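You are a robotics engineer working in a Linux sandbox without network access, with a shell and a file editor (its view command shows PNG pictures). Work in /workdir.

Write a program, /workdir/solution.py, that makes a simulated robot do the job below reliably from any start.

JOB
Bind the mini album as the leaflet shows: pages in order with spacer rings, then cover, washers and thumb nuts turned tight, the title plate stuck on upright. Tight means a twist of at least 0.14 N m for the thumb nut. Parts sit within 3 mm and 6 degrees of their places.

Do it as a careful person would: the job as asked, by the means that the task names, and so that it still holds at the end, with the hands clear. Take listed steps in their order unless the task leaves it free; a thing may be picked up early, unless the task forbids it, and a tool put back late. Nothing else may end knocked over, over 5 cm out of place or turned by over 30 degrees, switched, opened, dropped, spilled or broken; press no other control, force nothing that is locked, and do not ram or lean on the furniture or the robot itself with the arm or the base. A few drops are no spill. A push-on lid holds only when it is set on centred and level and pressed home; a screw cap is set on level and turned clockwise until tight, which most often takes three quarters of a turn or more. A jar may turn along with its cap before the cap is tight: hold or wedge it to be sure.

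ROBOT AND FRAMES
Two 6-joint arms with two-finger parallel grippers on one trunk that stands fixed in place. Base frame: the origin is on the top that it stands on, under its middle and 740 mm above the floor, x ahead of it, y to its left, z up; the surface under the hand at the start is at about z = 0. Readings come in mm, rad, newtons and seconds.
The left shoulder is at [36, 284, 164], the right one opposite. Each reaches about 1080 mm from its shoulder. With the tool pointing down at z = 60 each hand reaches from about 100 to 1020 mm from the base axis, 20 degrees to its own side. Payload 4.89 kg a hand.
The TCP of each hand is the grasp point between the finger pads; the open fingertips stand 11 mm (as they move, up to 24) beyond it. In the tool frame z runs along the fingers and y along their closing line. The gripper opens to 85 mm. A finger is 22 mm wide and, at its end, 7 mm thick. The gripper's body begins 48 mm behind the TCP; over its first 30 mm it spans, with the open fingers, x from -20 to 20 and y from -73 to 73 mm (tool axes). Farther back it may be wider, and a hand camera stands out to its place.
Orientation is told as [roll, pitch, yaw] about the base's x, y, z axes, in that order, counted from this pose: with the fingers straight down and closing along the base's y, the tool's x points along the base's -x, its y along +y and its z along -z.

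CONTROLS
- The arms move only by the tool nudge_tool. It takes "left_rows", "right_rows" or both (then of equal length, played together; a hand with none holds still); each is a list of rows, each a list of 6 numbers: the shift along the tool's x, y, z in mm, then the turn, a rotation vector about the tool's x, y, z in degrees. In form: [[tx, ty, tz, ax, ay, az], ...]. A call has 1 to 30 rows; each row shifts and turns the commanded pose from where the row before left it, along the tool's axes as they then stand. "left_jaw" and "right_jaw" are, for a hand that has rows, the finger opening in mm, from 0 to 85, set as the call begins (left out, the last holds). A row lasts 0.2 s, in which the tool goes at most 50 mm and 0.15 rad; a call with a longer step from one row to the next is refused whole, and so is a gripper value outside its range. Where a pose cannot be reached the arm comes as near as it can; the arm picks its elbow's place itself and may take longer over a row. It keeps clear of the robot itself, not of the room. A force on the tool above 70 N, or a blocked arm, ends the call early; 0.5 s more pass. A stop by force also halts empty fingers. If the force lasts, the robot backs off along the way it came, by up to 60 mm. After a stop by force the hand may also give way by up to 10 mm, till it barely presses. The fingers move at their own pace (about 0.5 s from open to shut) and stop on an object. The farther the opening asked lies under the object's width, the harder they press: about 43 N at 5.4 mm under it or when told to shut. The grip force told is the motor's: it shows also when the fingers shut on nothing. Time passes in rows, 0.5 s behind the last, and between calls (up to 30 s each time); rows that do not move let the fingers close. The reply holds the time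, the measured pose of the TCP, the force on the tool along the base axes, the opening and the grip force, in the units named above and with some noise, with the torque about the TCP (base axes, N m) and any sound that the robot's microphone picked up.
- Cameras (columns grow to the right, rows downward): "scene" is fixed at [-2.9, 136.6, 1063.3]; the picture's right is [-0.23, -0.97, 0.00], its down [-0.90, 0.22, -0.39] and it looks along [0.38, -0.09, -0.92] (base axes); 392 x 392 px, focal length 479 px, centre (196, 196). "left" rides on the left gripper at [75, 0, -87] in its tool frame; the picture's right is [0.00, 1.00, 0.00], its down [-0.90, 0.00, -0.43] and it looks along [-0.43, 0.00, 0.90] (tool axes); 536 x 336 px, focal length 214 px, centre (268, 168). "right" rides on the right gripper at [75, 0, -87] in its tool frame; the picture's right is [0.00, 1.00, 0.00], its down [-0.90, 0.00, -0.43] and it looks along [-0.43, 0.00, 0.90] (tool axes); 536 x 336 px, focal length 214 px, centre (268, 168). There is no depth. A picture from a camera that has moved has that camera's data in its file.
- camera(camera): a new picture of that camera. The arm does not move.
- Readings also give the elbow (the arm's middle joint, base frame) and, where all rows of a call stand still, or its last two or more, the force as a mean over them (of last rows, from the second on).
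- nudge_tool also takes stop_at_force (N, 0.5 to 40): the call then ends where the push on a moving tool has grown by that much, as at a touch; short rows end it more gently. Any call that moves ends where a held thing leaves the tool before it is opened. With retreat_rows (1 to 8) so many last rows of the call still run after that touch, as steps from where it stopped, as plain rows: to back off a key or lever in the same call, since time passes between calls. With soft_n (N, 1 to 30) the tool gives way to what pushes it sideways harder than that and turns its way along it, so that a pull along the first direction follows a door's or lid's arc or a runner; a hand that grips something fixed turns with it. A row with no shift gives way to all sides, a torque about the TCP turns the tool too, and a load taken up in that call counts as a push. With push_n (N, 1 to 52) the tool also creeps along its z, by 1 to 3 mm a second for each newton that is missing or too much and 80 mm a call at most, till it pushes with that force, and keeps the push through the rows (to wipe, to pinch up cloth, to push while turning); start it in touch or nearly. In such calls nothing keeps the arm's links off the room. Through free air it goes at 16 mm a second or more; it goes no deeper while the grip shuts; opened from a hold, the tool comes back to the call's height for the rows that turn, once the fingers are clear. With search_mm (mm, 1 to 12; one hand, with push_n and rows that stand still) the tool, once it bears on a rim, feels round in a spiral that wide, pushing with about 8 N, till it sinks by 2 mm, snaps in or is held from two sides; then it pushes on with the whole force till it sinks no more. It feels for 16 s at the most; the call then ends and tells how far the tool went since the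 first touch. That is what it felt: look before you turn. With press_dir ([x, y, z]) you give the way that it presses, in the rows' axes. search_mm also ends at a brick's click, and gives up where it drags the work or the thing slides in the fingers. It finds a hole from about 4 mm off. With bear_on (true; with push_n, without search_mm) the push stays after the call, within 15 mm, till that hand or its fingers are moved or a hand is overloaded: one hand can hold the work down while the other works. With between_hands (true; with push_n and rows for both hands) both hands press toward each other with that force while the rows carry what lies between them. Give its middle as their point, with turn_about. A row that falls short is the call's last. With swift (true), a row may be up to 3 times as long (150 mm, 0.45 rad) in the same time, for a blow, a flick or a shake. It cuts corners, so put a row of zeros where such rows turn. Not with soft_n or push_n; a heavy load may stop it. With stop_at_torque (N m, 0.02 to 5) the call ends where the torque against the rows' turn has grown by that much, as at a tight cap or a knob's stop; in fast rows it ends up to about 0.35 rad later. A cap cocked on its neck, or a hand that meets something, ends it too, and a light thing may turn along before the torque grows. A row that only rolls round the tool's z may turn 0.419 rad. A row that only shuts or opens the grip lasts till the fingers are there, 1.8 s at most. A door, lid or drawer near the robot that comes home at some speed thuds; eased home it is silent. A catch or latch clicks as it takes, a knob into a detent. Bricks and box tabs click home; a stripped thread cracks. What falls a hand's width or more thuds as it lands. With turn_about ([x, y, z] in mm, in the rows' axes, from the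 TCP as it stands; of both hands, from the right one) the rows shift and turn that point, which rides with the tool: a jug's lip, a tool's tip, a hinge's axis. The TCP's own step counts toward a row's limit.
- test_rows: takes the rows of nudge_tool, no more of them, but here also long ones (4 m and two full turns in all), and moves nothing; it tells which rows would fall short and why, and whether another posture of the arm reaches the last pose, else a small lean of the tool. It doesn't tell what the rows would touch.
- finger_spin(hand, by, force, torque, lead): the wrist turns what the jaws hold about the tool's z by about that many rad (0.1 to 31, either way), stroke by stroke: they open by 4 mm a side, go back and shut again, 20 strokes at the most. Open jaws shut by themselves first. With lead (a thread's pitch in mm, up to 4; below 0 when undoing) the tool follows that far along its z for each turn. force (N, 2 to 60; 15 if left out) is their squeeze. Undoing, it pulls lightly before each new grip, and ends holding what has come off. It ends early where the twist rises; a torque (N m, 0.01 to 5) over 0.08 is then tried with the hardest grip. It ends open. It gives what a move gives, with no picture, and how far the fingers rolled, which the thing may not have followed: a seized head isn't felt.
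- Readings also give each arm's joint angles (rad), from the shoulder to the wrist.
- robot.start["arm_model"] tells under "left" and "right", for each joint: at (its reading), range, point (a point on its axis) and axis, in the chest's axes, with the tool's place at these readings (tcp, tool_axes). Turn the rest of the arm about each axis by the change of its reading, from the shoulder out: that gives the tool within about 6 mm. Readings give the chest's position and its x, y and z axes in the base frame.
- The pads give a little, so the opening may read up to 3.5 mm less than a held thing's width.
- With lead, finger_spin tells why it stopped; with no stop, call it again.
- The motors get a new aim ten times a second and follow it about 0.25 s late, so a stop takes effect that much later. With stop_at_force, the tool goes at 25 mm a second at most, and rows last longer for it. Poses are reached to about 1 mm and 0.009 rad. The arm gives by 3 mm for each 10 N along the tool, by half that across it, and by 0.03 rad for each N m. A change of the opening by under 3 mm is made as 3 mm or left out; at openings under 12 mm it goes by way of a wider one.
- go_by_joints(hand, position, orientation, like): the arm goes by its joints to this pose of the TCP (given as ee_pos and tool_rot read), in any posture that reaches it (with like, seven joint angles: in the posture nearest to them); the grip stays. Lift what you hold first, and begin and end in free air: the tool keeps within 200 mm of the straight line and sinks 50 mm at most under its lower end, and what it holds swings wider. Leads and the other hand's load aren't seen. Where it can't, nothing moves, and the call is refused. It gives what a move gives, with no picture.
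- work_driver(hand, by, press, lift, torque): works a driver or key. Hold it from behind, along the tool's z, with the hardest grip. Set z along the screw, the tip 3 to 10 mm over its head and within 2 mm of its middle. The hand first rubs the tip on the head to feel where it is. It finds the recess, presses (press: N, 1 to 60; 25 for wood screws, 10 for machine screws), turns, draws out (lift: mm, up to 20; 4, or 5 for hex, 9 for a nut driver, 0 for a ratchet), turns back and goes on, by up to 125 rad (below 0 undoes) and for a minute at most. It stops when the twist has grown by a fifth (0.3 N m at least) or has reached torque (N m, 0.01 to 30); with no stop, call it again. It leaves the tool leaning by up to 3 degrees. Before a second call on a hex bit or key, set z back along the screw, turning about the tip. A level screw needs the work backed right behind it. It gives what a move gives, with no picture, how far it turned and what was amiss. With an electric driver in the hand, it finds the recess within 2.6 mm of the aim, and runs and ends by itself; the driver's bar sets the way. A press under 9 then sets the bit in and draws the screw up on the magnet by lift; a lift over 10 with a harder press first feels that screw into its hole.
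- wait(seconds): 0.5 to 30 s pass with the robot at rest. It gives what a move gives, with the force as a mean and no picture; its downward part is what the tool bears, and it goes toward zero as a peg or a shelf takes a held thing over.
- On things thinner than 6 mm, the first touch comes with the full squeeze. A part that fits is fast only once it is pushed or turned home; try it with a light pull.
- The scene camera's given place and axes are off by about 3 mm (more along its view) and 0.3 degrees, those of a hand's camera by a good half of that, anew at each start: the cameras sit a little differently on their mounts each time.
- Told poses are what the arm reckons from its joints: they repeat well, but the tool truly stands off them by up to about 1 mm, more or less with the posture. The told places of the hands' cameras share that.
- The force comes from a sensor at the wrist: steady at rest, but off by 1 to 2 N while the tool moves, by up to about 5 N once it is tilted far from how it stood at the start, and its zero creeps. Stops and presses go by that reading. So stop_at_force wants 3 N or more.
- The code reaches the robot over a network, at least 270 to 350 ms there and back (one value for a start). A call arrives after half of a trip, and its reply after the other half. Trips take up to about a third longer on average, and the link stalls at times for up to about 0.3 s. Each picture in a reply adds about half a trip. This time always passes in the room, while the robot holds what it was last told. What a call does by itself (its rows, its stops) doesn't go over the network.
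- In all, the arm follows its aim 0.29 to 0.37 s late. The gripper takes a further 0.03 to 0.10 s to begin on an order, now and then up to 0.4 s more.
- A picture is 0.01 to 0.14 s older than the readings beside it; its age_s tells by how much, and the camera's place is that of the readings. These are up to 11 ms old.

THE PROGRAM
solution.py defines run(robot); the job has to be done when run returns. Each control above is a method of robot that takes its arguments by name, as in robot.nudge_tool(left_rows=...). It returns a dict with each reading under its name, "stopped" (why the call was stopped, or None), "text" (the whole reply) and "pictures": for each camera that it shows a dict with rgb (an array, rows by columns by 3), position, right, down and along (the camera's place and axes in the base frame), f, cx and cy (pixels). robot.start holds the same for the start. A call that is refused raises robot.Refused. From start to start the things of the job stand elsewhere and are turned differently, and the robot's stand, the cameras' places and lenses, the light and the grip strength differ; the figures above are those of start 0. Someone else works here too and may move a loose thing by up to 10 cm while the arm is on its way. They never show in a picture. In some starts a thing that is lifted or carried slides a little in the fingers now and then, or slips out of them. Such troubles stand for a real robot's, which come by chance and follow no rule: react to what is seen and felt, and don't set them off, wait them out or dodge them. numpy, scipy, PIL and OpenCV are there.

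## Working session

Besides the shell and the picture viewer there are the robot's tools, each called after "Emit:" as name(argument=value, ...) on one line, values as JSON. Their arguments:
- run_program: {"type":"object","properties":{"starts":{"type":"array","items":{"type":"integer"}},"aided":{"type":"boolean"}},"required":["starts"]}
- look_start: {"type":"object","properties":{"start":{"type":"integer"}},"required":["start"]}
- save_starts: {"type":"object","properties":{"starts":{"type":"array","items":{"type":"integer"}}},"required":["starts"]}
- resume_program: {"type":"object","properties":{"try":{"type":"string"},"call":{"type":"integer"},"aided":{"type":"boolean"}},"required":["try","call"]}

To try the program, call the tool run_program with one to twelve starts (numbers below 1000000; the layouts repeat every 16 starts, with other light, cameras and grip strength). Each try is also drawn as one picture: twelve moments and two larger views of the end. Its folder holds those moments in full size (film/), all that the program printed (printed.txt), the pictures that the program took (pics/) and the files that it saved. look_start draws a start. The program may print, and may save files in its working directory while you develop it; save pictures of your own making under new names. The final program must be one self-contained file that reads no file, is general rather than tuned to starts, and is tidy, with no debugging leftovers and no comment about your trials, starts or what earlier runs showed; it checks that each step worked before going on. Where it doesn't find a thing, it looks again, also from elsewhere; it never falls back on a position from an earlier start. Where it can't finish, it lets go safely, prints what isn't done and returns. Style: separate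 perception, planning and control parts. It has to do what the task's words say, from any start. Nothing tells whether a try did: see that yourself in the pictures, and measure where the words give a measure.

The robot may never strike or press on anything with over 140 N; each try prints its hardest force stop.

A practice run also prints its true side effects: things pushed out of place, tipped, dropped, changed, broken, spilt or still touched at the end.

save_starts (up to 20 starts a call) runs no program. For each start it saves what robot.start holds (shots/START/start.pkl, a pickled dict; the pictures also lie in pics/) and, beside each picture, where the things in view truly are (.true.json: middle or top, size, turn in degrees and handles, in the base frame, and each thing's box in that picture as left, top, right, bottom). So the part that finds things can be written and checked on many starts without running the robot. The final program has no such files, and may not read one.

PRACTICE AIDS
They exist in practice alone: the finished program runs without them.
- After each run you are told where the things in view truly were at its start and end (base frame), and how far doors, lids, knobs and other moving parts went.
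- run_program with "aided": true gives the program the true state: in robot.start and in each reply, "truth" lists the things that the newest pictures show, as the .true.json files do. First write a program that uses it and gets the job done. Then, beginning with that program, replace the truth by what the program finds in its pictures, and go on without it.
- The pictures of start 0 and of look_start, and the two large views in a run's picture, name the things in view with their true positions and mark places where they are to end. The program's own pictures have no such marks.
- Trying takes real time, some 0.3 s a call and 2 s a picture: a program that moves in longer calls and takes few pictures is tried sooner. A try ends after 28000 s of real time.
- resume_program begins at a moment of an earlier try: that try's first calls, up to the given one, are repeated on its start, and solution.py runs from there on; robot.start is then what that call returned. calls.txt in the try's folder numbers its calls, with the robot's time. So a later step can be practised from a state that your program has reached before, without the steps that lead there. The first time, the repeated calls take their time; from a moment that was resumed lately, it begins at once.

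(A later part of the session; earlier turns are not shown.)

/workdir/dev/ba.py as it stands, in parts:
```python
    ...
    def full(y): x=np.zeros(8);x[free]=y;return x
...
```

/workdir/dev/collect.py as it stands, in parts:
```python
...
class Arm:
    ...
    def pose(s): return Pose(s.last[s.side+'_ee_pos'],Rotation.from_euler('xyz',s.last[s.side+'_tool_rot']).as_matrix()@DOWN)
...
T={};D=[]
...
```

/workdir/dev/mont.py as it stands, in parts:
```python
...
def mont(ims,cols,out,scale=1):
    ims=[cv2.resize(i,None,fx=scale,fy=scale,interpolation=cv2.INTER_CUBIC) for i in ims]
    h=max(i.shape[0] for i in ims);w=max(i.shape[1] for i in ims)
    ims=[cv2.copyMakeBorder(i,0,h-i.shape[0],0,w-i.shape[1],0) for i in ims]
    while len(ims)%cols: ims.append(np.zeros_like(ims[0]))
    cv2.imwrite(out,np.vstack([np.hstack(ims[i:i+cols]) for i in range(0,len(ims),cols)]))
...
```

```bash
cd /workdir; for s in 18 1 3 5 6 7 9 10 11 12 14 15; do echo "== $s"; cat runs/015_start$s/log.txt | grep -v '^\[(\|^t \|^B ' | sed -e 's/\.0//g' -e 's/album //; s/spacer //' -e 's/-150, -120, -90, -60, -30, 0, 30, 60, 90/ALL/' -e 's/-90, -60, -30, 0, 30, 60, 90, 120, 150/ALL/' | cut -c1-150; done
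```

```text
== 18
left page [215, 340, 21] []
left ring [150, -204, 12] []
left/B 25 page [215, 340, 21] []
left/B 25 ring [150, -204, 12] [-150, -120, -90, -60, -30, 0, 60, 90]
left/B 45 page [215, 340, 21] []
left/B 45 ring [150, -204, 12] [ALL]
right page [215, 340, 21] [-90, -60, 60, 90, 120, 150]
right ring [150, -204, 12] []
right/B 25 page [215, 340, 21] [-90, -60, 0, 30, 60, 90, 120, 150]
right/B 25 ring [150, -204, 12] []
right/B 45 page [215, 340, 21] [-90, -60, 0, 30, 60, 90, 120, 150]
right/B 45 ring [150, -204, 12] []
== 1
left page [265, 340, 21] []
left ring [194, -242, 12] [-150, -120, -30]
left/B 25 page [265, 340, 21] []
left/B 25 ring [194, -242, 12] [ALL]
left/B 45 page [265, 340, 21] []
left/B 45 ring [194, -242, 12] [ALL]
right page [265, 340, 21] [ALL]
right ring [194, -242, 12] []
right/B 25 page [265, 340, 21] [ALL]
right/B 25 ring [194, -242, 12] []
right/B 45 page [265, 340, 21] [ALL]
right/B 45 ring [194, -242, 12] []
== 3
left ring [93, -49, 4] [-150, -90, -60, 0, 30, 90]
left page [215, 290, 21] []
left/B 25 ring [93, -49, 4] [-150, -120, -90, -60, 0, 30, 60, 90]
left/B 25 page [215, 290, 21] []
left/B 45 ring [93, -49, 4] [-150, -120, -90, -60, 0, 30, 60, 90]
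left/B 45 page [215, 290, 21] []
right ring [93, -49, 4] [-90, -60, 0, 30, 90, 120, 150]
right page [215, 290, 21] [-60, 60, 120, 150]
right/B 25 ring [93, -49, 4] [-90, -60, 0, 30, 60, 90, 120, 150]
right/B 25 page [215, 290, 21] [ALL]
right/B 45 ring [93, -49, 4] [-90, -60, 0, 30, 60, 90, 120, 150]
right/B 45 page [215, 290, 21] [ALL]
== 5
left ring [132, 219, 8] []
left page [215, 340, 21] []
left ring [267, 297, 12] []
left ring [156, 312, 12] []
left/B 25 ring [132, 219, 8] []
left/B 25 page [215, 340, 21] []
left/B 25 ring [267, 297, 12] []
left/B 25 ring [156, 312, 12] []
left/B 45 ring [132, 219, 8] []
left/B 45 page [215, 340, 21] []
left/B 45 ring [267, 297, 12] []
left/B 45 ring [156, 312, 12] []
right ring [132, 219, 8] []
right page [215, 340, 21] [-90, -60, 60, 90, 120, 150]
right ring [267, 297, 12] [ALL]
right ring [156, 312, 12] []
right/B 25 ring [132, 219, 8] [-90, 30, 60, 90, 120, 150]
right/B 25 page [215, 340, 21] [-90, -60, 0, 30, 60, 90, 120, 150]
right/B 25 ring [267, 297, 12] [ALL]
right/B 25 ring [156, 312, 12] [-90, 90, 120, 150]
right/B 45 ring [132, 219, 8] [ALL]
right/B 45 page [215, 340, 21] [-90, -60, 0, 30, 60, 90, 120, 150]
right/B 45 ring [267, 297, 12] [ALL]
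right/B 45 ring [156, 312, 12] [-90, 0, 90, 120, 150]
== 6
left ring [202, -203, 12] [-150, -120, -90, -60, -30, 90]
left/B 25 ring [202, -203, 12] [ALL]
left/B 45 ring [202, -203, 12] [ALL]
right ring [202, -203, 12] [ALL, 120, 150]
right/B 25 ring [202, -203, 12] [ALL, 120, 150]
right/B 45 ring [202, -203, 12] [ALL, 120, 150]
== 7
== 9
left page [215, 290, 21] []
left/B 25 page [215, 290, 21] []
left/B 45 page [215, 290, 21] []
right page [215, 290, 21] [-60, 60, 120, 150]
right/B 25 page [215, 290, 21] [ALL]
right/B 45 page [215, 290, 21] [ALL]
== 10
left page [265, 340, 21] []
left ring [106, -219, 4] []
left/B 25 page [265, 340, 21] []
left/B 25 ring [106, -219, 4] []
left/B 45 page [265, 340, 21] []
left/B 45 ring [106, -219, 4] [-150, -120, -90, -60, -30, 0, 60, 90]
right page [265, 340, 21] [ALL]
right ring [106, -219, 4] []
right/B 25 page [265, 340, 21] [ALL]
right/B 25 ring [106, -219, 4] []
right/B 45 page [265, 340, 21] [ALL]
right/B 45 ring [106, -219, 4] []
== 11
left page [215, 290, 21] []
left/B 25 page [215, 290, 21] []
left/B 45 page [215, 290, 21] []
right page [215, 290, 21] [-60, 60, 120, 150]
right/B 25 page [215, 290, 21] [ALL]
right/B 45 page [215, 290, 21] [ALL]
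== 12
left page [215, 340, 21] []
left/B 25 page [215, 340, 21] []
left/B 45 page [215, 340, 21] []
right page [215, 340, 21] [-90, -60, 60, 90, 120, 150]
right/B 25 page [215, 340, 21] [-90, -60, 0, 30, 60, 90, 120, 150]
right/B 45 page [215, 340, 21] [-90, -60, 0, 30, 60, 90, 120, 150]
== 14
left page [215, 340, 21] []
left ring [97, 23, 4] [-150, -120, -30, 30, 60]
left ring [160, -195, 12] []
left/B 25 page [215, 340, 21] []
left/B 25 ring [97, 23, 4] [-150, -120, -90, -60, -30, 30, 60, 90]
left/B 25 ring [160, -195, 12] [ALL]
left/B 45 page [215, 340, 21] []
left/B 45 ring [97, 23, 4] [-150, -120, -90, -60, -30, 30, 60, 90]
left/B 45 ring [160, -195, 12] [ALL]
right page [215, 340, 21] [-90, -60, 60, 90, 120, 150]
right ring [97, 23, 4] [-90, -60, -30, 30, 60, 90, 120, 150]
right ring [160, -195, 12] [-120, ALL]
right/B 25 page [215, 340, 21] [-90, -60, 0, 30, 60, 90, 120, 150]
right/B 25 ring [97, 23, 4] [-60, -30, 30, 60, 90, 150]
right/B 25 ring [160, -195, 12] [-120, ALL]
right/B 45 page [215, 340, 21] [-90, -60, 0, 30, 60, 90, 120, 150]
right/B 45 ring [97, 23, 4] [-60, -30, 30, 60, 90, 150]
right/B 45 ring [160, -195, 12] [-120, ALL]
== 15
left page [265, 340, 21] []
left ring [185, 276, 8] []
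left ring [117, 181, 4] []
left/B 25 page [265, 340, 21] []
left/B 25 ring [185, 276, 8] []
left/B 25 ring [117, 181, 4] []
left/B 45 page [265, 340, 21] []
left/B 45 ring [185, 276, 8] []
left/B 45 ring [117, 181, 4] []
right page [265, 340, 21] [ALL]
right ring [185, 276, 8] []
right ring [117, 181, 4] []
right/B 25 page [265, 340, 21] [ALL]
right/B 25 ring [185, 276, 8] [ALL]
right/B 25 ring [117, 181, 4] [-90, 0, 30, 60, 90, 120, 150]
right/B 45 page [265, 340, 21] [ALL]
right/B 45 ring [185, 276, 8] [ALL]
right/B 45 ring [117, 181, 4] [ALL]
```

```bash
cd /workdir; cat > dev/data.py <<'E'
import pickle,glob,re,numpy as np
def runs():
    fs=sorted(glob.glob('/workdir/runs/01[45]_start*/data.pkl'),key=lambda f:int(re.findall(r'start(\d+)',f)[0]))
    for f in fs: yield int(re.findall(r'start(\d+)',f)[0]),pickle.load(open(f,'rb'))
E
cat > /tmp/v.py <<'E'
import sys;sys.path.insert(0,'dev')
from mont import *
from data import *
ims=[]
for s,d in runs():
    for side,tag in (('left','over'),('right','cal0')):
        v=[x for x in d['D'] if x['tag']==tag and x['side']==side][0]
        im=v['pic']['rgb'][:230,:,::-1].copy();cv2.putText(im,f'{s} {side}',(2,220),0,0.6,(255,255,255));ims.append(im)
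mont(ims,4,'view/a.png',0.85)
E
python3 /tmp/v.py
```

```text
(no output)
```

View /workdir/view/a.png

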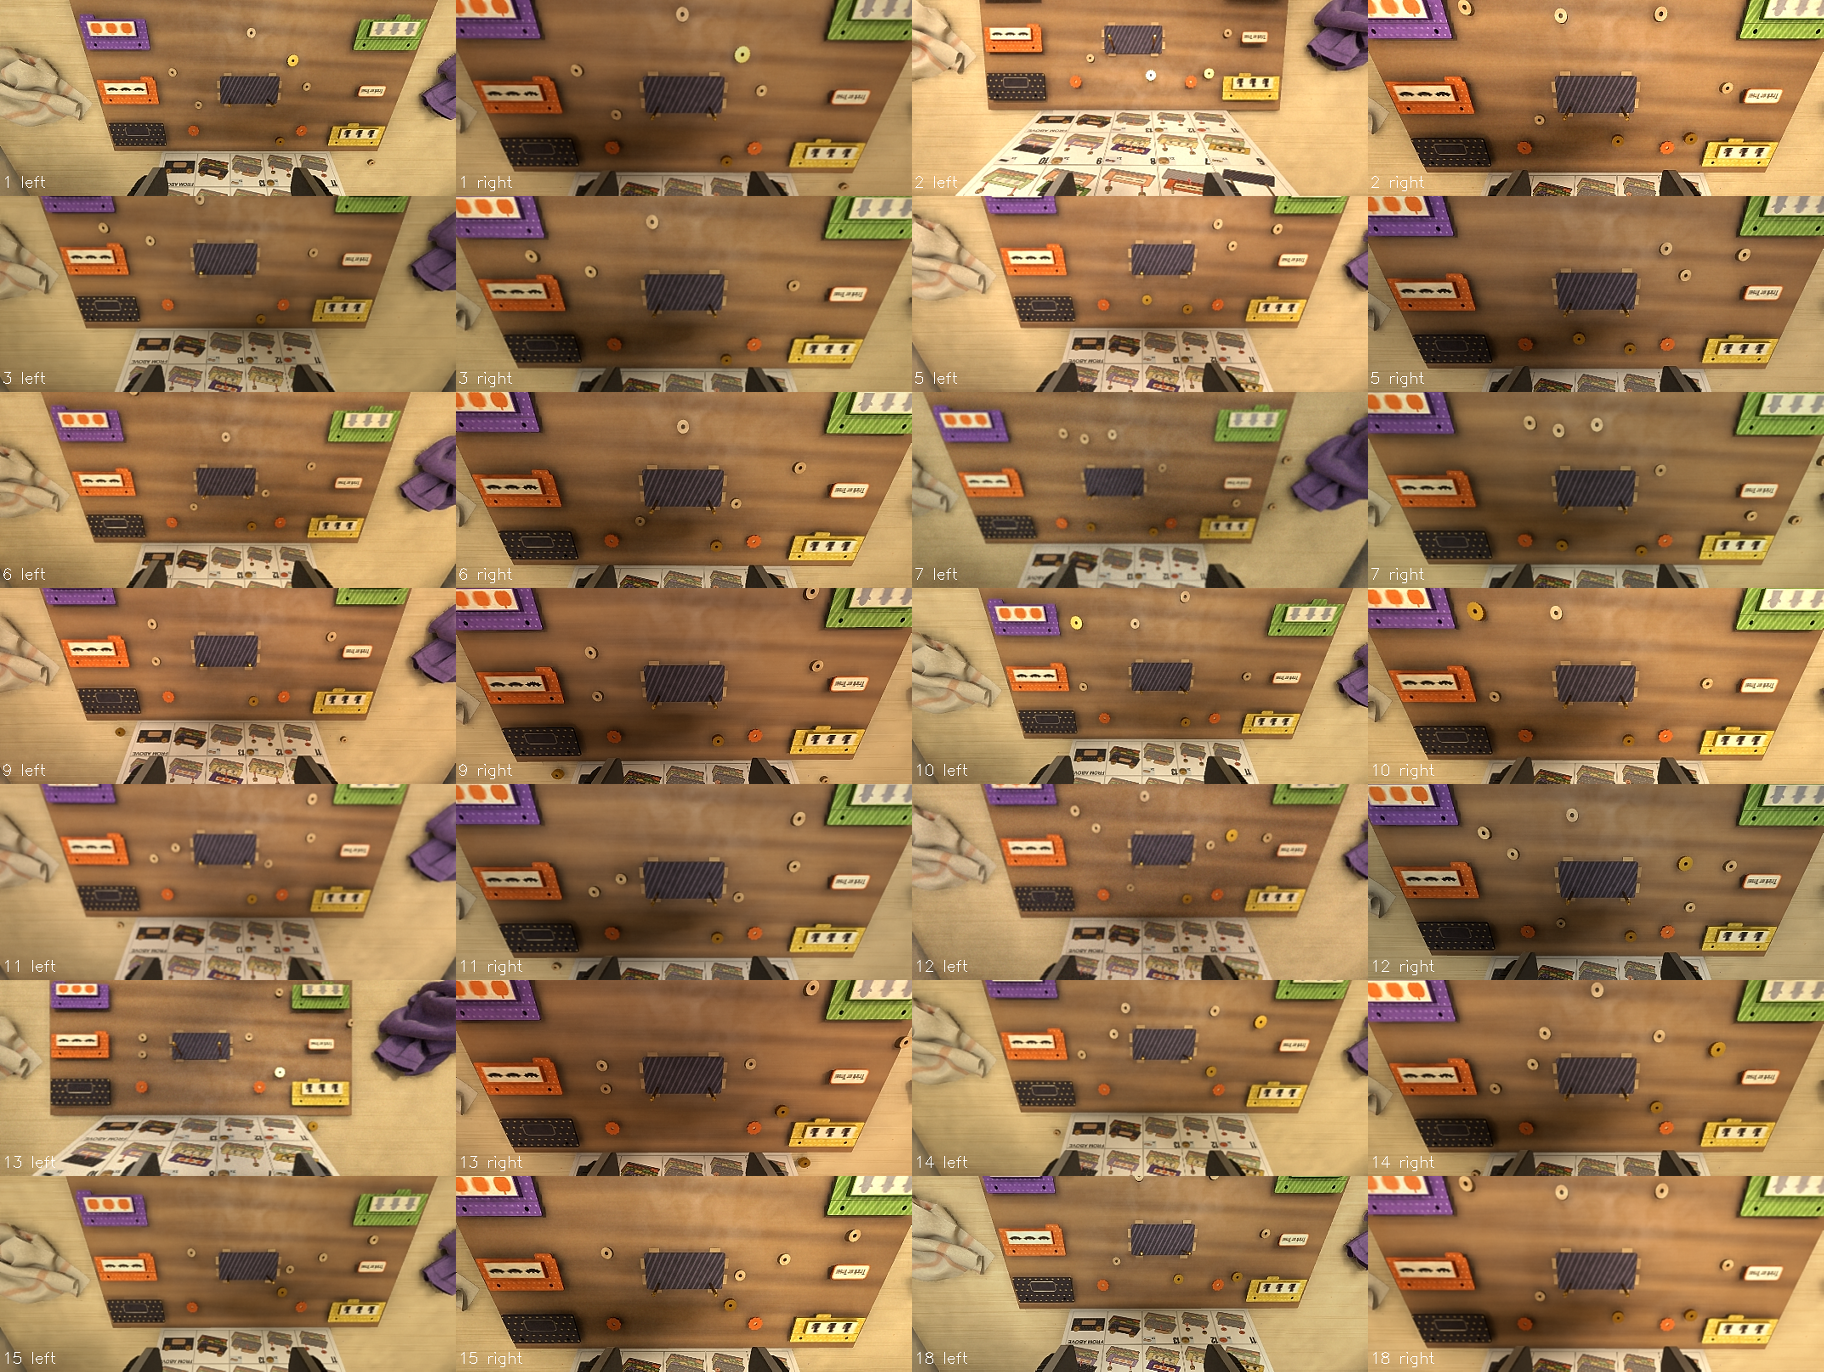

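```bash
cd /workdir; cat > src/a_head.py <<'E'
"""Bind the mini album: pages and spacer rings, cover, washers, thumb nuts, title plate.

Lengths are in mm and angles in degrees unless a name says otherwise.  A part's frame has its
origin in the middle of its underside, z up and x toward the bound edge.
"""
import itertools
import math
from dataclasses import dataclass, field

import cv2
import numpy as np
from scipy import ndimage
from scipy.optimize import least_squares
from scipy.spatial.transform import Rotation


# ======================================================================================
# Geometry
# ======================================================================================

class Pose:
    """A rigid placement: position p and rotation matrix R."""

    def __init__(self, p=(0, 0, 0), R=None):
        self.p = np.array(p, float)
        self.R = np.eye(3) if R is None else R

    def __matmul__(self, other):
        return Pose(self.p + self.R @ other.p, self.R @ other.R)

    def __add__(self, shift):
        return Pose(self.p + shift, self.R)

    def __call__(self, points):
        return np.asarray(points, float) @ self.R.T + self.p

    def inv(self):
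        return Pose(-self.R.T @ self.p, self.R.T)

    def at_height(self, z):
        return Pose((self.p[0], self.p[1], z), self.R)

    @property
    def yaw(self):
        """Heading of the y axis, which is the closing line for a tool."""
        return math.degrees(math.atan2(-self.R[0, 1], self.R[1, 1]))

    @property
    def tilt(self):
        return math.degrees(math.acos(min(1.0, abs(self.R[2, 2]))))


def turn(axis, degrees):
    return Rotation.from_euler(axis, degrees, degrees=True).as_matrix()


def spin(vector):
    return Rotation.from_rotvec(vector).as_matrix()


def spin_vector(R):
    return Rotation.from_matrix(R).as_rotvec()


def flat(p, yaw=0.0):
    """Pose of a thing that lies level."""
    return Pose(p, turn("z", yaw))


def wrap(degrees, period=360.0):
    return (degrees + period / 2) % period - period / 2


def apart(a, b):
    """Distance between two points as seen from above."""
    return math.hypot(a[0] - b[0], a[1] - b[1])


# ======================================================================================
# The hand
# ======================================================================================

FINGERS_DOWN = np.diag([-1.0, 1.0, -1.0])
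CAMERA_ON_TOOL = np.array([75.0, 0.0, -87.0])
CLEAR_GAZE = np.array([-0.14, 0.0, 0.99])       # middle of the view that the fingers leave free


def tool(p, yaw=0.0, lean=0.0, roll=0.0):
    """Tool pose with the fingers down; a positive lean swings the tips away from the camera."""
    return Pose(p, turn("z", yaw) @ turn("y", -lean) @ turn("x", roll) @ FINGERS_DOWN)


def tip_length(jaw):
    """How far the fingertips stand beyond the TCP at an opening."""
    return float(np.interp(jaw, [0, 16, 24, 40, 57, 70, 85], [24.1, 24.5, 24.1, 22.6, 19.8, 16.3, 11]))


def finger_sections(jaw):
    """Cross sections of one finger from tip to palm: (z, half width in x, inner y, outer y)."""
    tip, face = tip_length(jaw), jaw / 2
    return [(tip, 11, face, face + 7.5), (tip - 16, 11, face, face + 8), (tip - 20, 11, face, face + 15),
            (tip - 38, 12, face, face + 25), (tip - 48, 19, face * 0.9, face + 33),
            (-80, 20, 8, max(face + 33, 68))]
E
cat > src/c_perception.py <<'E'


# ======================================================================================
# Perception: views and the camera's mount
# ======================================================================================

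class View:
    """One picture of a hand camera, with the geometry to measure in it."""

    def __init__(self, picture, jaw, mount=None):
        self.rgb = np.ascontiguousarray(picture["rgb"], np.uint8)
        self.f = picture["f"]
        self.centre = np.array([picture["cx"], picture["cy"]]) - 0.5
        self.told = Pose(picture["position"], np.column_stack([picture[k] for k in ("right", "down", "along")]))
        self.mount = mount or Pose()
        self.jaw = jaw
        self.tone = np.log(self.rgb.astype(np.float32) + 12)

    @property
    def camera(self):
        return self.told @ self.mount

    @property
    def tool(self):
        return self.told @ Pose(CAMERA_ON_TOOL, CAMERA_AXES).inv()

    def project(self, points):
        local = self.camera.inv()(points)
        return self.centre + self.f * local[..., :2] / np.maximum(local[..., 2:], 1e-3)

    def rays(self, pixels):
        """Unit directions through pixels, in the camera's own axes."""
        rays = np.column_stack([(pixels - self.centre) / self.f, np.ones(len(pixels))])
        return rays / np.linalg.norm(rays, axis=1, keepdims=True)

    def free(self, margin=2):
        """Mask of the pixels that the hand itself doesn't cover."""
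        mask = np.full(self.rgb.shape[:2], 255, np.uint8)
        for side in (-1, 1):
            rims = [[(x, side * y, z) for x in (-half, half) for y in (inner, outer)]
                    for z, half, inner, outer in finger_sections(self.jaw)]
            for a, b in zip(rims, rims[1:]):
                corners = np.clip(self.project(self.tool(a + b)), -4000, 4000)
                cv2.fillConvexPoly(mask, cv2.convexHull(np.int32(corners.round())), 0)
        mask[PALM_ROW:] = 0
        return cv2.erode(mask, np.ones((2 * margin + 1,) * 2, np.uint8), borderValue=0)

    def sample(self, image, pixels, how=cv2.INTER_LINEAR):
        return cv2.remap(image, np.float32(pixels), None, how)


def match_views(views):
    """Feature matches between all pairs of views, as (view numbers, rays) for either end."""
    sift = cv2.SIFT_create(contrastThreshold=0.015, enable_precise_upscale=True)
    found = []
    for view in views:
        grey = cv2.cvtColor(view.rgb, cv2.COLOR_RGB2GRAY)
        grey = np.uint8(np.clip(grey * (120.0 / max(np.median(grey), 20)), 0, 255))
        keys, looks = sift.detectAndCompute(grey, view.free(6))
        found.append((view.rays(np.array([k.pt for k in keys]).reshape(-1, 2)), looks))
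    matches = []
    for i, j in itertools.combinations(range(len(views)), 2):
        (rays_i, looks_i), (rays_j, looks_j) = found[i], found[j]
        if min(len(rays_i), len(rays_j)) > 5:
            matches += [(i, j, *rays_i[a.queryIdx], *rays_j[a.trainIdx])
                        for a, b in cv2.BFMatcher().knnMatch(looks_i, looks_j, k=2) if a.distance < 0.7 * b.distance]
    matches = np.array(matches).reshape(-1, 8)
    return (matches[:, 0].astype(int), matches[:, 2:5]), (matches[:, 1].astype(int), matches[:, 5:8])


def calibrate(views):
    """The camera's offset from its told place that makes matched rays meet, or None."""
    ends = match_views(views)
    places, axes = np.array([v.told.p for v in views]), np.array([v.told.R for v in views])

    def misses(x, keep):
        (o1, d1), (o2, d2) = [(places[n[keep]] + axes[n[keep]] @ x[:3],
                               np.einsum("nij,nj->ni", axes[n[keep]], rays[keep] @ spin(x[3:]).T)) for n, rays in ends]
        normal = np.cross(d1, d2)
        sine = np.linalg.norm(normal, axis=1) + 1e-9
        range1, range2 = [(np.cross(o2 - o1, d) * normal).sum(1) / sine ** 2 for d in (d2, d1)]
        pixels = ((o2 - o1) * normal).sum(1) / sine / (np.hypot(range1, range2) + 1) * views[0].f
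        return pixels, sine, np.minimum(range1, range2), o1[:, 2] + d1[:, 2] * range1

    x = np.zeros(6)
    for limit in (5.0, 1.0):
        pixels, sine, distance, height = misses(x, slice(None))
        keep = (abs(pixels) < limit) & (sine > 0.15) & (distance > 80) & (height > -15) & (height < 280)
        if keep.sum() < 150:
            return None
        x = least_squares(lambda y: np.r_[misses(y, keep)[0], y[:3] / 12, y[3:] / 0.02], x,
                          loss="cauchy", f_scale=limit / 5, x_scale=[1, 1, 1, 0.004, 0.004, 0.004]).x
    return Pose(x[:3], spin(x[3:]))
E
python3 - <<'E'
import sys;sys.path.insert(0,'dev')
from data import *
s,d=next(runs());v=d['D'][0];p=v['pic'];A=np.column_stack([p[k] for k in('right','down','along')])
print((v['tool'][1].T@A).round(4),v['tool'][1].T@(np.array(p['position'])-v['tool'][0]))
for s,d in runs():
    for side in('left','right'):
        V=[v for v in d['D'] if v['side']==side]
        o=np.mean([v['tool'][1].T@(np.array(v['pic']['position'])-v['tool'][0]) for v in V],0);a=np.mean([v['tool'][1].T@np.array(v['pic']['along']) for v in V],0)
        print(s,side,o.round(2),a.round(4),round(V[0]['pic']['f'],2),end=' | ')
    print()
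E
```

```text
[[-9.000e-04 -9.028e-01 -4.301e-01]
 [ 1.000e+00 -2.000e-04 -1.700e-03]
 [ 1.400e-03 -4.301e-01  9.028e-01]] [ 74.7  -0.4 -86.5]
1 left [ 75.13  -0.41 -86.54] [-4.299e-01 -5.000e-04  9.029e-01] 214.2 | 1 right [ 7.502e+01  5.000e-02 -8.717e+01] [-4.303e-01  2.000e-04  9.027e-01] 214.2 | 
2 left [ 75.41   0.33 -86.52] [-4.292e-01  1.000e-04  9.032e-01] 214.2 | 2 right [ 7.507e+01 -6.000e-02 -8.718e+01] [-4.298e-01  2.000e-04  9.029e-01] 214.2 | 
3 left [ 74.54   0.43 -86.23] [-4.304e-01 -8.000e-04  9.026e-01] 214.2 | 3 right [ 75.27  -0.13 -87.13] [-4.305e-01 -4.000e-04  9.026e-01] 214.2 | 
5 left [ 75.51  -0.44 -86.34] [-4.303e-01 -9.000e-04  9.027e-01] 214.2 | 5 right [ 7.511e+01 -1.000e-02 -8.715e+01] [-4.306e-01 -4.000e-04  9.025e-01] 214.2 | 
6 left [ 75.22   0.59 -86.31] [-4.295e-01 -8.000e-04  9.031e-01] 214.2 | 6 right [ 74.97  -0.17 -87.19] [-4.300e-01 -5.000e-04  9.028e-01] 214.2 | 
7 left [ 75.01  -0.45 -86.52] [-4.304e-01 -6.000e-04  9.026e-01] 214.2 | 7 right [ 7.519e+01  7.000e-02 -8.714e+01] [-4.305e-01 -1.000e-04  9.026e-01] 214.2 | 
9 left [ 75.4   -0.35 -86.42] [-4.301e-01 -4.000e-04  9.028e-01] 214.2 | 9 right [ 7.504e+01  7.000e-02 -8.703e+01] [-4.304e-01 -1.000e-04  9.026e-01] 214.2 | 
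10 left [ 75.53  -0.33 -86.51] [-0.4306  0.0011  0.9025] 214.2 | 10 right [ 7.502e+01 -3.000e-02 -8.716e+01] [-0.4311  0.0013  0.9023] 214.2 | 
11 left [ 75.57  -0.33 -86.27] [-4.302e-01 -3.000e-04  9.028e-01] 214.2 | 11 right [ 7.493e+01  4.000e-02 -8.718e+01] [-4.304e-01 -2.000e-04  9.027e-01] 214.2 | 
12 left [ 75.61  -0.17 -86.35] [-0.4309 -0.001   0.9024] 214.2 | 12 right [ 75.01  -0.   -87.23] [-0.4308 -0.0011  0.9024] 214.2 | 
13 left [ 75.09  -0.5  -86.48] [-4.304e-01  6.000e-04  9.026e-01] 214.2 | 13 right [ 75.11   0.1  -87.18] [-4.306e-01  5.000e-04  9.026e-01] 214.2 | 
14 left [ 75.46   0.52 -86.17] [-4.308e-01  1.000e-04  9.025e-01] 214.2 | 14 right [ 74.97  -0.14 -87.09] [-4.309e-01  1.000e-04  9.024e-01] 214.2 | 
15 left [ 7.562e+01  1.000e-02 -8.632e+01] [-4.302e-01 -4.000e-04  9.028e-01] 214.2 | 15 right [ 7.491e+01 -1.000e-02 -8.713e+01] [-4.307e-01 -6.000e-04  9.025e-01] 214.2 | 
18 left [ 75.42  -0.42 -86.36] [-4.306e-01  5.000e-04  9.025e-01] 214.2 | 18 right [ 7.508e+01 -2.000e-02 -8.720e+01] [-4.308e-01  6.000e-04  9.024e-01] 214.2 | 
```

```bash
cd /workdir; python3 - <<'E'
import sys;sys.path.insert(0,'dev')
from data import *
np.set_printoptions(suppress=True,linewidth=200)
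for s,d in runs():
  if s==6:
    for v in d['D'][:34]+d['D'][-9:]:
        e=v['tool'][1].T@(np.array(v['pic']['position'])-v['tool'][0])-[75,0,-87]
        print(v['side'][0],v['tag'] if isinstance(v['tag'],str) else v['tag'][0],e.round(1),(v['tool'][1]@e).round(1),v['tool'][0].round())
E
```

```text
l over [0.4 0.9 0.7] [-0.4  0.9 -0.7] [380.  40. 320.]
l cal0 [0.3 0.7 0.7] [-0.3  0.7 -0.7] [388.  35. 218.]
l cal1 [0.1 0.7 1. ] [-0.6  0.7 -0.9] [303.  35. 185.]
l cal2 [0.3 0.5 0.8] [-0.4  0.7 -0.7] [ 296. -175.  184.]
l cal3 [ 1.  -0.6  0.4] [-0.6  0.8 -0.6] [ 335. -188.  229.]
l cal4 [ 1.4 -0.2  0.5] [-0.8  1.  -0.8] [ 490. -198.  238.]
l cal5 [ 1.1 -0.2  0.8] [-0.7  0.9 -0.8] [388.  -6. 119.]
l cal6 [ 0.6 -1.   0.8] [-0.6  1.  -0.8] [341.  -6. 119.]
l cal7 [0.3 0.7 0.8] [-0.6  0.7 -0.5] [458.  36.  98.]
l cal8 [0.5 0.5 0.7] [-0.5  0.8 -0.5] [412.  -3. 112.]
l cal9 [0.7 0.8 0.1] [-0.5  0.7 -0.6] [383.  73. 121.]
l cal10 [-0.4  1.   0.9] [-0.7  0.9 -0.8] [388.  76. 119.]
l cal11 [-0.9  0.3  0.7] [-0.7  0.7 -0.7] [342.  75. 119.]
l cal12 [-0.2  0.4  0.8] [-0.5  0.2 -0.7] [220. 208. 238.]
l cal13 [-0.5  0.7  1.1] [-0.7  0.8 -0.9] [334. 258. 229.]
l cal14 [-0.1  1.   0.7] [-0.7  0.8 -0.6] [490. 269. 238.]
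l album [0.8 0.5 0.8] [-0.8  0.5 -0.8] [400.  35. 120.]
l album [0.3 0.9 0.7] [-0.3  0.9 -0.6] [375.  35. 100.]
l album [-0.6  0.6  0.8] [-0.6  0.6 -0.8] [370.  75. 120.]
l c1 [-1.1  0.5  0.7] [-0.5  1.1 -0.7] [ 369. -175.  138.]
l c2 [-0.7  0.6  0.4] [-0.6  0.7 -0.4] [ 370. -220.   79.]
l c1 [0.5 0.8 1. ] [-0.5  0.8 -1. ] [331.  35. 131.]
l c2 [0.6 0.7 1. ] [-0.6  0.7 -1. ] [286.  35.  70.]
l c1 [-0.6  0.6  0.5] [-0.6  0.6 -0.5] [265. 335. 138.]
l c2 [-0.5  0.5  0.8] [-0.5  0.5 -0.7] [264. 290.  78.]
l c1 [0.8 0.7 0.7] [-0.8  0.7 -0.7] [ 259. -127.  131.]
l c2 [0.3 0.5 0.4] [-0.3  0.5 -0.4] [ 214. -126.   70.]
l c1 [-0.7  0.6  0.8] [-0.6  0.7 -0.8] [471. 334. 137.]
l c2 [-0.8  0.3  0.6] [-0.3  0.8 -0.5] [470. 290.  77.]
l c1 [1.  1.1 0.7] [-1.   1.1 -0.7] [470. -37. 130.]
l c2 [0.4 0.9 0.2] [-0.4  0.9 -0.2] [425. -38.  70.]
l c1 [0.5 0.6 0.3] [-0.5  0.6 -0.3] [438. 121. 130.]
l c2 [0.4 1.1 0.9] [-0.4  1.1 -0.8] [393. 121.  70.]
l c1 [-0.6  0.4  0.6] [-0.4  0.6 -0.6] [ 265. -175.  138.]
r cal0 [-0.3 -0.6 -0.4] [ 0.3 -0.6  0.5] [387.  35. 218.]
r cal5 [-0.4  0.  -0.1] [ 0.2 -0.3  0.1] [388.  -6. 119.]
r cal6 [ 0.   0.5 -0.3] [ 0.4 -0.2  0.3] [342.  -6. 119.]
r cal7 [-0.3  0.1 -0.1] [ 0.4  0.1 -0. ] [457.  34.  98.]
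r cal8 [-0.6  0.  -0.6] [ 0.6 -0.2  0.6] [412.  -3. 112.]
r cal9 [-0.3 -0.6  0.3] [ 0.3 -0.6  0. ] [383.  73. 121.]
r cal10 [ 0.2 -0.3  0.1] [ 0.1 -0.3 -0.1] [389.  76. 119.]
r cal11 [ 0.5 -0.  -0.2] [ 0.3 -0.4  0.2] [342.  75. 119.]
r cal13 [ 0.8 -0.7 -0.3] [ 0.7 -0.8  0.1] [335. 259. 229.]
```

```bash
cd /workdir; python3 - <<'E'
s=open('src/a_head.py').read()
s=s.replace('''CAMERA_ON_TOOL = np.array([75.0, 0.0, -87.0])
''','''CAMERA_ON_TOOL = Pose((75, 0, -87), turn("y", -25.5) @ turn("z", 90))
PALM_ROW = 296                                  # the palm fills the picture below this row
''')
open('src/a_head.py','w').write(s)
s=open('src/c_perception.py').read()
a=s.index('class View:');b=s.index('    def project(self')
s=s[:a]+'''@dataclass
class Calibration:
    """How a hand camera's told pose relates to the arm's readings and to where it truly sits."""
    shift: np.ndarray = field(default_factory=lambda: np.zeros(3))
    mount: Pose = field(default_factory=Pose)
    done: bool = False


class View:
    """One picture of a hand camera, with the geometry to measure in it."""

    def __init__(self, picture, tcp, jaw, calibration):
        self.rgb = np.ascontiguousarray(picture["rgb"], np.uint8)
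        self.tone = np.log(self.rgb.astype(np.float32) + 12)
        self.f = picture["f"]
        self.centre = np.array([picture["cx"], picture["cy"]]) - 0.5
        self.told = Pose(picture["position"], np.column_stack([picture[k] for k in ("right", "down", "along")]))
        self.tcp, self.jaw, self.calibration = np.array(tcp, float), jaw, calibration

    @property
    def camera(self):
        return self.told @ self.calibration.mount + self.calibration.shift

    @property
    def tool(self):
        return self.told @ CAMERA_ON_TOOL.inv() + self.calibration.shift

'''+s[b:]
s=s.replace('''    """The camera's offset from its told place that makes matched rays meet, or None."""''','''    """Find the camera's mount that makes matched rays meet; tells whether that worked."""''')
s=s.replace("            return None\n        x = least","            return False\n        x = least")
s=s.replace("    return Pose(x[:3], spin(x[3:]))\n",'''    calibration = views[0].calibration
    calibration.shift = calibration.shift + np.mean([v.tcp - v.tool.p for v in views], axis=0)
    calibration.mount, calibration.done = Pose(x[:3], spin(x[3:])), True
    return True
''')
open('src/c_perception.py','w').write(s)
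E
cat > dev/lib.py <<'E'
import glob,sys,time
sys.path.insert(0,'/workdir/dev')
for f in sorted(glob.glob('/workdir/src/[a-z]_*.py')): exec(compile(open(f).read(),f,'exec'))
from data import *
from mont import mont
np.set_printoptions(suppress=True,linewidth=200,precision=2)
def views(d,side,cal=None):
    cal=cal or Calibration();V=[]
    for x in d['D']:
        if x['side']==side:
            v=View(x['pic'],x['tool'][0],x['jaw'],cal);v.tag=x['tag'];v.truth=x['truth'];V.append(v)
    return V
def iscal(v): return isinstance(v.tag,str) and v.tag[:3] in('cal','ove')
E
cat > /tmp/v.py <<'E'
exec(open('dev/lib.py').read())
print(CAMERA_ON_TOOL.R)
out={}
for s,d in runs():
    for side in('left','right'):
        V=[v for v in views(d,side) if iscal(v)];t=time.time();ok=calibrate(V);t=time.time()-t;c=V[0].calibration
        out[s,side]=(c.shift,c.mount.p,c.mount.R)
        a=CAMERA_ON_TOOL.R@c.mount.p
        V2=[v for v in views(d,side) if not iscal(v)]
        r=''
        if side=='left':
            ok2=calibrate(V2);c2=V2[0].calibration
            P=np.array([0,0,30.]);q=lambda c:(CAMERA_ON_TOOL@c.mount@CAMERA_ON_TOOL.inv())(P)-P
            r=f'close-only {ok2} diff at tip {q(c2)-q(c)}'
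        print(s,side,ok,len(match_views(V)[0][0]),'shift',c.shift,'t(tool)',a,'rot',np.degrees(spin_vector(c.mount.R)),'%.1fs'%t,r)
pickle.dump(out,open('dev/cal.pkl','wb'))
ims=[]
for w in (85,70,57,40,24,16,0):
    o=pickle.load(open(f'runs/003_start0/leftjaw{w}.pkl','rb'));c=Calibration(mount=Pose((0.34,1.27,-3.72),spin(np.radians([0.255,0,0]))))
    v=View(o['pictures']['left'],(0,0,0),w,c);im=v.rgb[...,::-1].copy();cs,_=cv2.findContours(v.free(0),cv2.RETR_LIST,cv2.CHAIN_APPROX_NONE);im=cv2.convertScaleAbs(im,alpha=1.6);cv2.drawContours(im,cs,-1,(0,255,0));ims.append(im[150:])
mont(ims,3,'view/a.png')
E
python3 /tmp/v.py
```

```text
[[ 0.   -0.9  -0.43]
 [ 1.    0.    0.  ]
 [ 0.   -0.43  0.9 ]]
1 left True 2304 shift [0.02 0.88 0.48] t(tool) [ 0.22 -1.26 -3.85] rot [ 0.1   0.04 -0.04] 1.5s close-only True diff at tip [ 0.07 -0.07  0.33]
1 right True 1522 shift [ 0.03 -0.13 -0.14] t(tool) [-0.88  0.54  1.43] rot [-0.02  0.05 -0.16] 0.8s 
2 left True 2578 shift [ 0.94 -0.16  0.59] t(tool) [ 1.33 -0.18  1.15] rot [-0.16  0.11  0.08] 1.9s close-only True diff at tip [-0.07 -0.02  0.84]
2 right True 882 shift [-0.08  0.14 -0.11] t(tool) [-1.52  0.49  2.57] rot [-0.09 -0.02 -0.07] 0.7s 
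3 left True 3257 shift [-0.47 -0.86  0.81] t(tool) [-1.72 -0.99  0.95] rot [-0.02  0.14  0.02] 2.1s close-only True diff at tip [ 0.09  0.07 19.58]
3 right True 1551 shift [ 0.08  0.47 -0.12] t(tool) [ 2.27 -0.03 -3.21] rot [-0.   -0.05 -0.07] 0.7s 
5 left True 3375 shift [0.09 0.87 0.69] t(tool) [-1.2  -0.39 -3.05] rot [ 0.06  0.02 -0.02] 1.7s close-only True diff at tip [-0.08 -0.06  1.06]
5 right True 974 shift [-0.01 -0.08 -0.14] t(tool) [-1.65  0.52  1.53] rot [ 0.12 -0.25  0.12] 0.5s 
6 left True 3176 shift [ 0.65 -0.64  0.77] t(tool) [-0.01 -1.43 -1.62] rot [-0.03  0.09 -0.08] 1.5s close-only True diff at tip [ 0.07 -0.   -1.16]
6 right True 958 shift [-0.31  0.48 -0.13] t(tool) [-0.13  1.61  3.58] rot [ 0.1  -0.07 -0.  ] 0.7s 
7 left True 3574 shift [-0.36  0.61  0.57] t(tool) [-0.09 -0.85  1.68] rot [ 0.08 -0.11  0.04] 2.7s close-only True diff at tip [ -0.01  -0.1  -14.08]
7 right True 1450 shift [ 0.16 -0.2  -0.13] t(tool) [ 2.71  0.2  -1.67] rot [-0.16  0.06 -0.06] 0.7s 
9 left True 2843 shift [0.3  0.79 0.68] t(tool) [-2.48 -1.61  0.82] rot [0.05 0.06 0.06] 1.4s close-only True diff at tip [ 0.02 -0.11  1.16]
9 right True 920 shift [ 0.12 -0.27  0.  ] t(tool) [-0.44 -1.5  -0.27] rot [ 0.27 -0.03  0.21] 0.7s 
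10 left True 2490 shift [0.29 0.5  0.6 ] t(tool) [-4.23  0.47  2.71] rot [ 0.17 -0.08  0.09] 1.7s close-only True diff at tip [0.14 0.17 8.26]
10 right True 1135 shift [-0.03 -0.31 -0.19] t(tool) [ 0.19 -0.04 -1.99] rot [ 0.09 -0.05 -0.18] 0.6s 
11 left True 3991 shift [0.55 0.96 0.83] t(tool) [2.19 1.32 0.14] rot [ 0.05  0.14 -0.21] 1.8s close-only True diff at tip [-0.14 -0.08 -4.58]
11 right True 1455 shift [-0.11 -0.24 -0.12] t(tool) [-0.52 -0.73  3.17] rot [0.1  0.08 0.15] 0.6s 
12 left True 3722 shift [0.58 0.59 0.65] t(tool) [ 1.39  0.06 -2.11] rot [0.28 0.01 0.08] 2.8s close-only True diff at tip [ 0.1   0.18 -8.29]
12 right True 1057 shift [-0.24 -0.08 -0.23] t(tool) [ 0.36 -2.04 -3.12] rot [ 0.08 -0.16 -0.06] 0.4s 
13 left True 3312 shift [-0.22  0.77  0.59] t(tool) [-2.09  0.55  5.06] rot [ 0.21  0.04 -0.03] 2.0s close-only True diff at tip [ 0.12  0.16 -6.31]
13 right True 951 shift [ 0.11 -0.2  -0.2 ] t(tool) [0.76 0.64 1.35] rot [-0.07  0.01 -0.01] 0.5s 
14 left True 4159 shift [ 0.92 -0.51  0.84] t(tool) [ 0.17 -2.84 -0.64] rot [ 0.13  0.14 -0.11] 1.5s close-only True diff at tip [ 0.09  0.26 17.12]
14 right True 1508 shift [-0.41  0.03 -0.06] t(tool) [ 1.35 -1.15 -2.32] rot [0.15 0.04 0.04] 0.7s 
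15 left True 3418 shift [0.82 0.42 0.74] t(tool) [ 0.48  1.55 -0.27] rot [0.05 0.05 0.16] 1.5s close-only True diff at tip [ 0.02 -0.   10.08]
15 right True 957 shift [-0.34 -0.07 -0.13] t(tool) [-0.03 -0.91  1.07] rot [ 0.12 -0.06  0.29] 0.5s 
18 left True 2288 shift [0.36 0.75 0.71] t(tool) [-1.82 -0.74  0.08] rot [0.13 0.11 0.29] 1.1s close-only True diff at tip [ 0.14 -0.08 -2.6 ]
18 right True 1857 shift [-0.01 -0.21 -0.19] t(tool) [-1.35 -0.21  1.56] rot [ 0.11 -0.1  -0.06] 1.1s 
```

View /workdir/view/a.png

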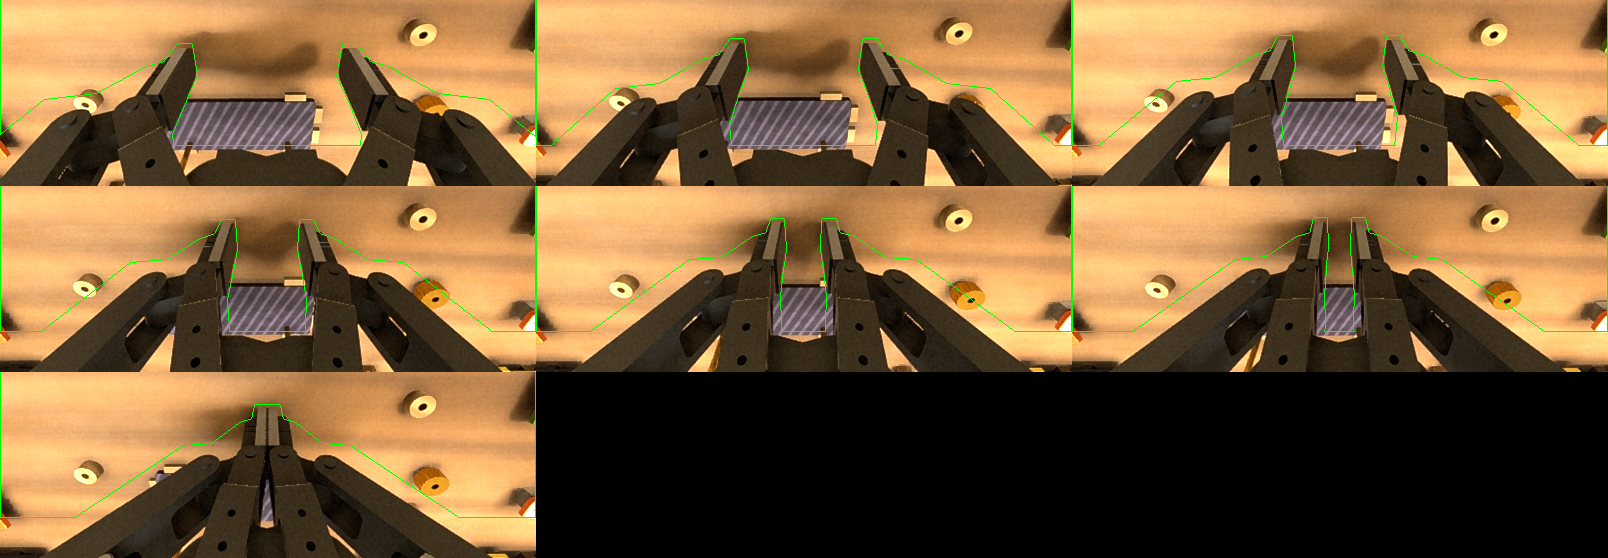

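```bash
cd /workdir; cat >> dev/lib.py <<'E'
def calviews(s,d,side):
    sh,p,R=pickle.load(open('/workdir/dev/cal.pkl','rb'))[s,side]
    return views(d,side,Calibration(sh,Pose(p,R),True))
def patch(v,pose,hx,hy,res):
    xs=hx-(np.arange(int(2*hx/res))+.5)*res;ys=hy-(np.arange(int(2*hy/res))+.5)*res
    X,Y=np.meshgrid(xs,ys,indexing='ij');uv=v.project(pose(np.stack([X,Y,0*X],-1)))
    return v.sample(v.rgb,uv,cv2.INTER_CUBIC),v.sample(v.free(),uv,cv2.INTER_NEAREST)>0
E
cat > /tmp/v.py <<'E'
exec(open('dev/lib.py').read())
spots=dict(board=((-60,0,8),15,80),table=((200,-290,0),10,20),orange=((34,-255,19),4,30),green=((-71,255,19),4,30),yellow=((134,255,19),4,30),purple=((-71,-255,19),4,30),cover=((116,-255,20),20,50),back=((10,0,12),15,50),
 washer=((111.5,125,19),2,4),plate=((15,255,22),7,22),photo=((8.7,-255+13,27),9,3),shirt=((-22,470,60),15,15),napkin=((0,-460,40),15,15),leaf=((200,0,48),3,150))
S={k:[] for k in spots}
for s,d in runs():
  for side in('left','right'):
    for v in calviews(s,d,side):
        if not iscal(v): continue
        c={}
        for k,(p,hx,hy) in spots.items():
            im,m=patch(v,flat(np.array([*d['B'][:2],0])+p),hx,hy,1)
            if m.mean()>0.95: c[k]=np.median(im[m],0)
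        for k in c:
            l=np.log(c[k]+12.);b=np.log(c['board']+12.) if 'board' in c else np.full(3,np.nan)
            S[k].append([l[0]-l[1],l[1]-l[2],l[1],(l-b)[0]-(l-b)[1],(l-b)[1]-(l-b)[2],(l-b)[1]])
for k,a in S.items():
    a=np.array(a);q=np.nanpercentile(a,[1,50,99],axis=0)
    print(f'{k:7s}',len(a),' | '.join(n+' %.2f %.2f %.2f'%tuple(q[:,i]) for i,n in enumerate(['r-g','g-b','g','R-G','G-B','G'])))
E
python3 /tmp/v.py
```

```text
board   153 r-g 0.24 0.30 0.36 | g-b 0.34 0.41 0.45 | g 4.45 4.82 5.06 | R-G 0.00 0.00 0.00 | G-B 0.00 0.00 0.00 | G 0.00 0.00 0.00
table   126 r-g 0.11 0.17 0.22 | g-b 0.30 0.36 0.41 | g 4.95 5.20 5.43 | R-G -0.17 -0.13 -0.11 | G-B -0.07 -0.03 -0.00 | G 0.14 0.37 0.63
orange  112 r-g 0.56 0.72 0.80 | g-b 0.73 0.94 1.05 | g 4.14 4.67 5.01 | R-G 0.29 0.44 0.49 | G-B 0.37 0.56 0.64 | G -0.75 -0.22 0.01
green   122 r-g -0.20 -0.14 -0.09 | g-b 0.77 0.85 0.93 | g 4.71 5.11 5.31 | R-G -0.45 -0.43 -0.41 | G-B 0.41 0.45 0.48 | G 0.17 0.26 0.47
yellow  112 r-g 0.09 0.21 0.28 | g-b 0.78 0.99 1.10 | g 4.92 5.27 5.47 | R-G -0.16 -0.07 -0.04 | G-B 0.45 0.64 0.70 | G 0.14 0.35 0.59
purple  88 r-g 0.38 0.44 0.49 | g-b -0.56 -0.52 -0.48 | g 4.23 4.47 4.66 | R-G 0.11 0.15 0.18 | G-B -0.96 -0.91 -0.89 | G -0.57 -0.41 -0.27
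cover   98 r-g 0.13 0.18 0.26 | g-b 0.04 0.09 0.16 | g 3.50 3.99 4.23 | R-G -0.13 -0.10 -0.05 | G-B -0.34 -0.30 -0.23 | G -1.38 -0.86 -0.76
back    266 r-g 0.10 0.18 0.26 | g-b -0.07 0.00 0.10 | g 3.47 4.13 4.44 | R-G -0.15 -0.12 -0.07 | G-B -0.45 -0.41 -0.31 | G -1.15 -0.68 -0.51
washer  210 r-g 0.59 0.73 0.82 | g-b 0.74 0.95 1.05 | g 4.25 4.72 4.98 | R-G 0.30 0.43 0.51 | G-B 0.30 0.54 0.68 | G -0.60 -0.11 0.19
plate   134 r-g 0.01 0.11 0.19 | g-b 0.19 0.26 0.34 | g 5.06 5.38 5.56 | R-G -0.28 -0.17 -0.15 | G-B -0.20 -0.12 -0.08 | G 0.34 0.47 0.73
photo   124 r-g -0.02 0.10 0.22 | g-b 0.11 0.25 0.39 | g 4.75 5.41 5.59 | R-G -0.30 -0.20 -0.10 | G-B -0.29 -0.14 -0.04 | G -0.13 0.58 0.74
shirt   57 r-g 0.27 0.33 0.39 | g-b -0.35 -0.28 -0.23 | g 3.72 4.01 4.24 | R-G 0.06 0.06 0.06 | G-B -0.63 -0.63 -0.63 | G -0.90 -0.90 -0.90
napkin  31 r-g 0.09 0.12 0.17 | g-b 0.21 0.25 0.29 | g 4.90 5.08 5.30 | R-G -0.17 -0.16 -0.16 | G-B -0.15 -0.14 -0.13 | G 0.15 0.20 0.21
leaf    10 r-g 0.06 0.21 0.30 | g-b 0.14 0.29 0.35 | g 4.72 4.89 5.51 | R-G -0.19 -0.07 -0.03 | G-B -0.23 -0.10 -0.05 | G -0.15 -0.05 0.43
```

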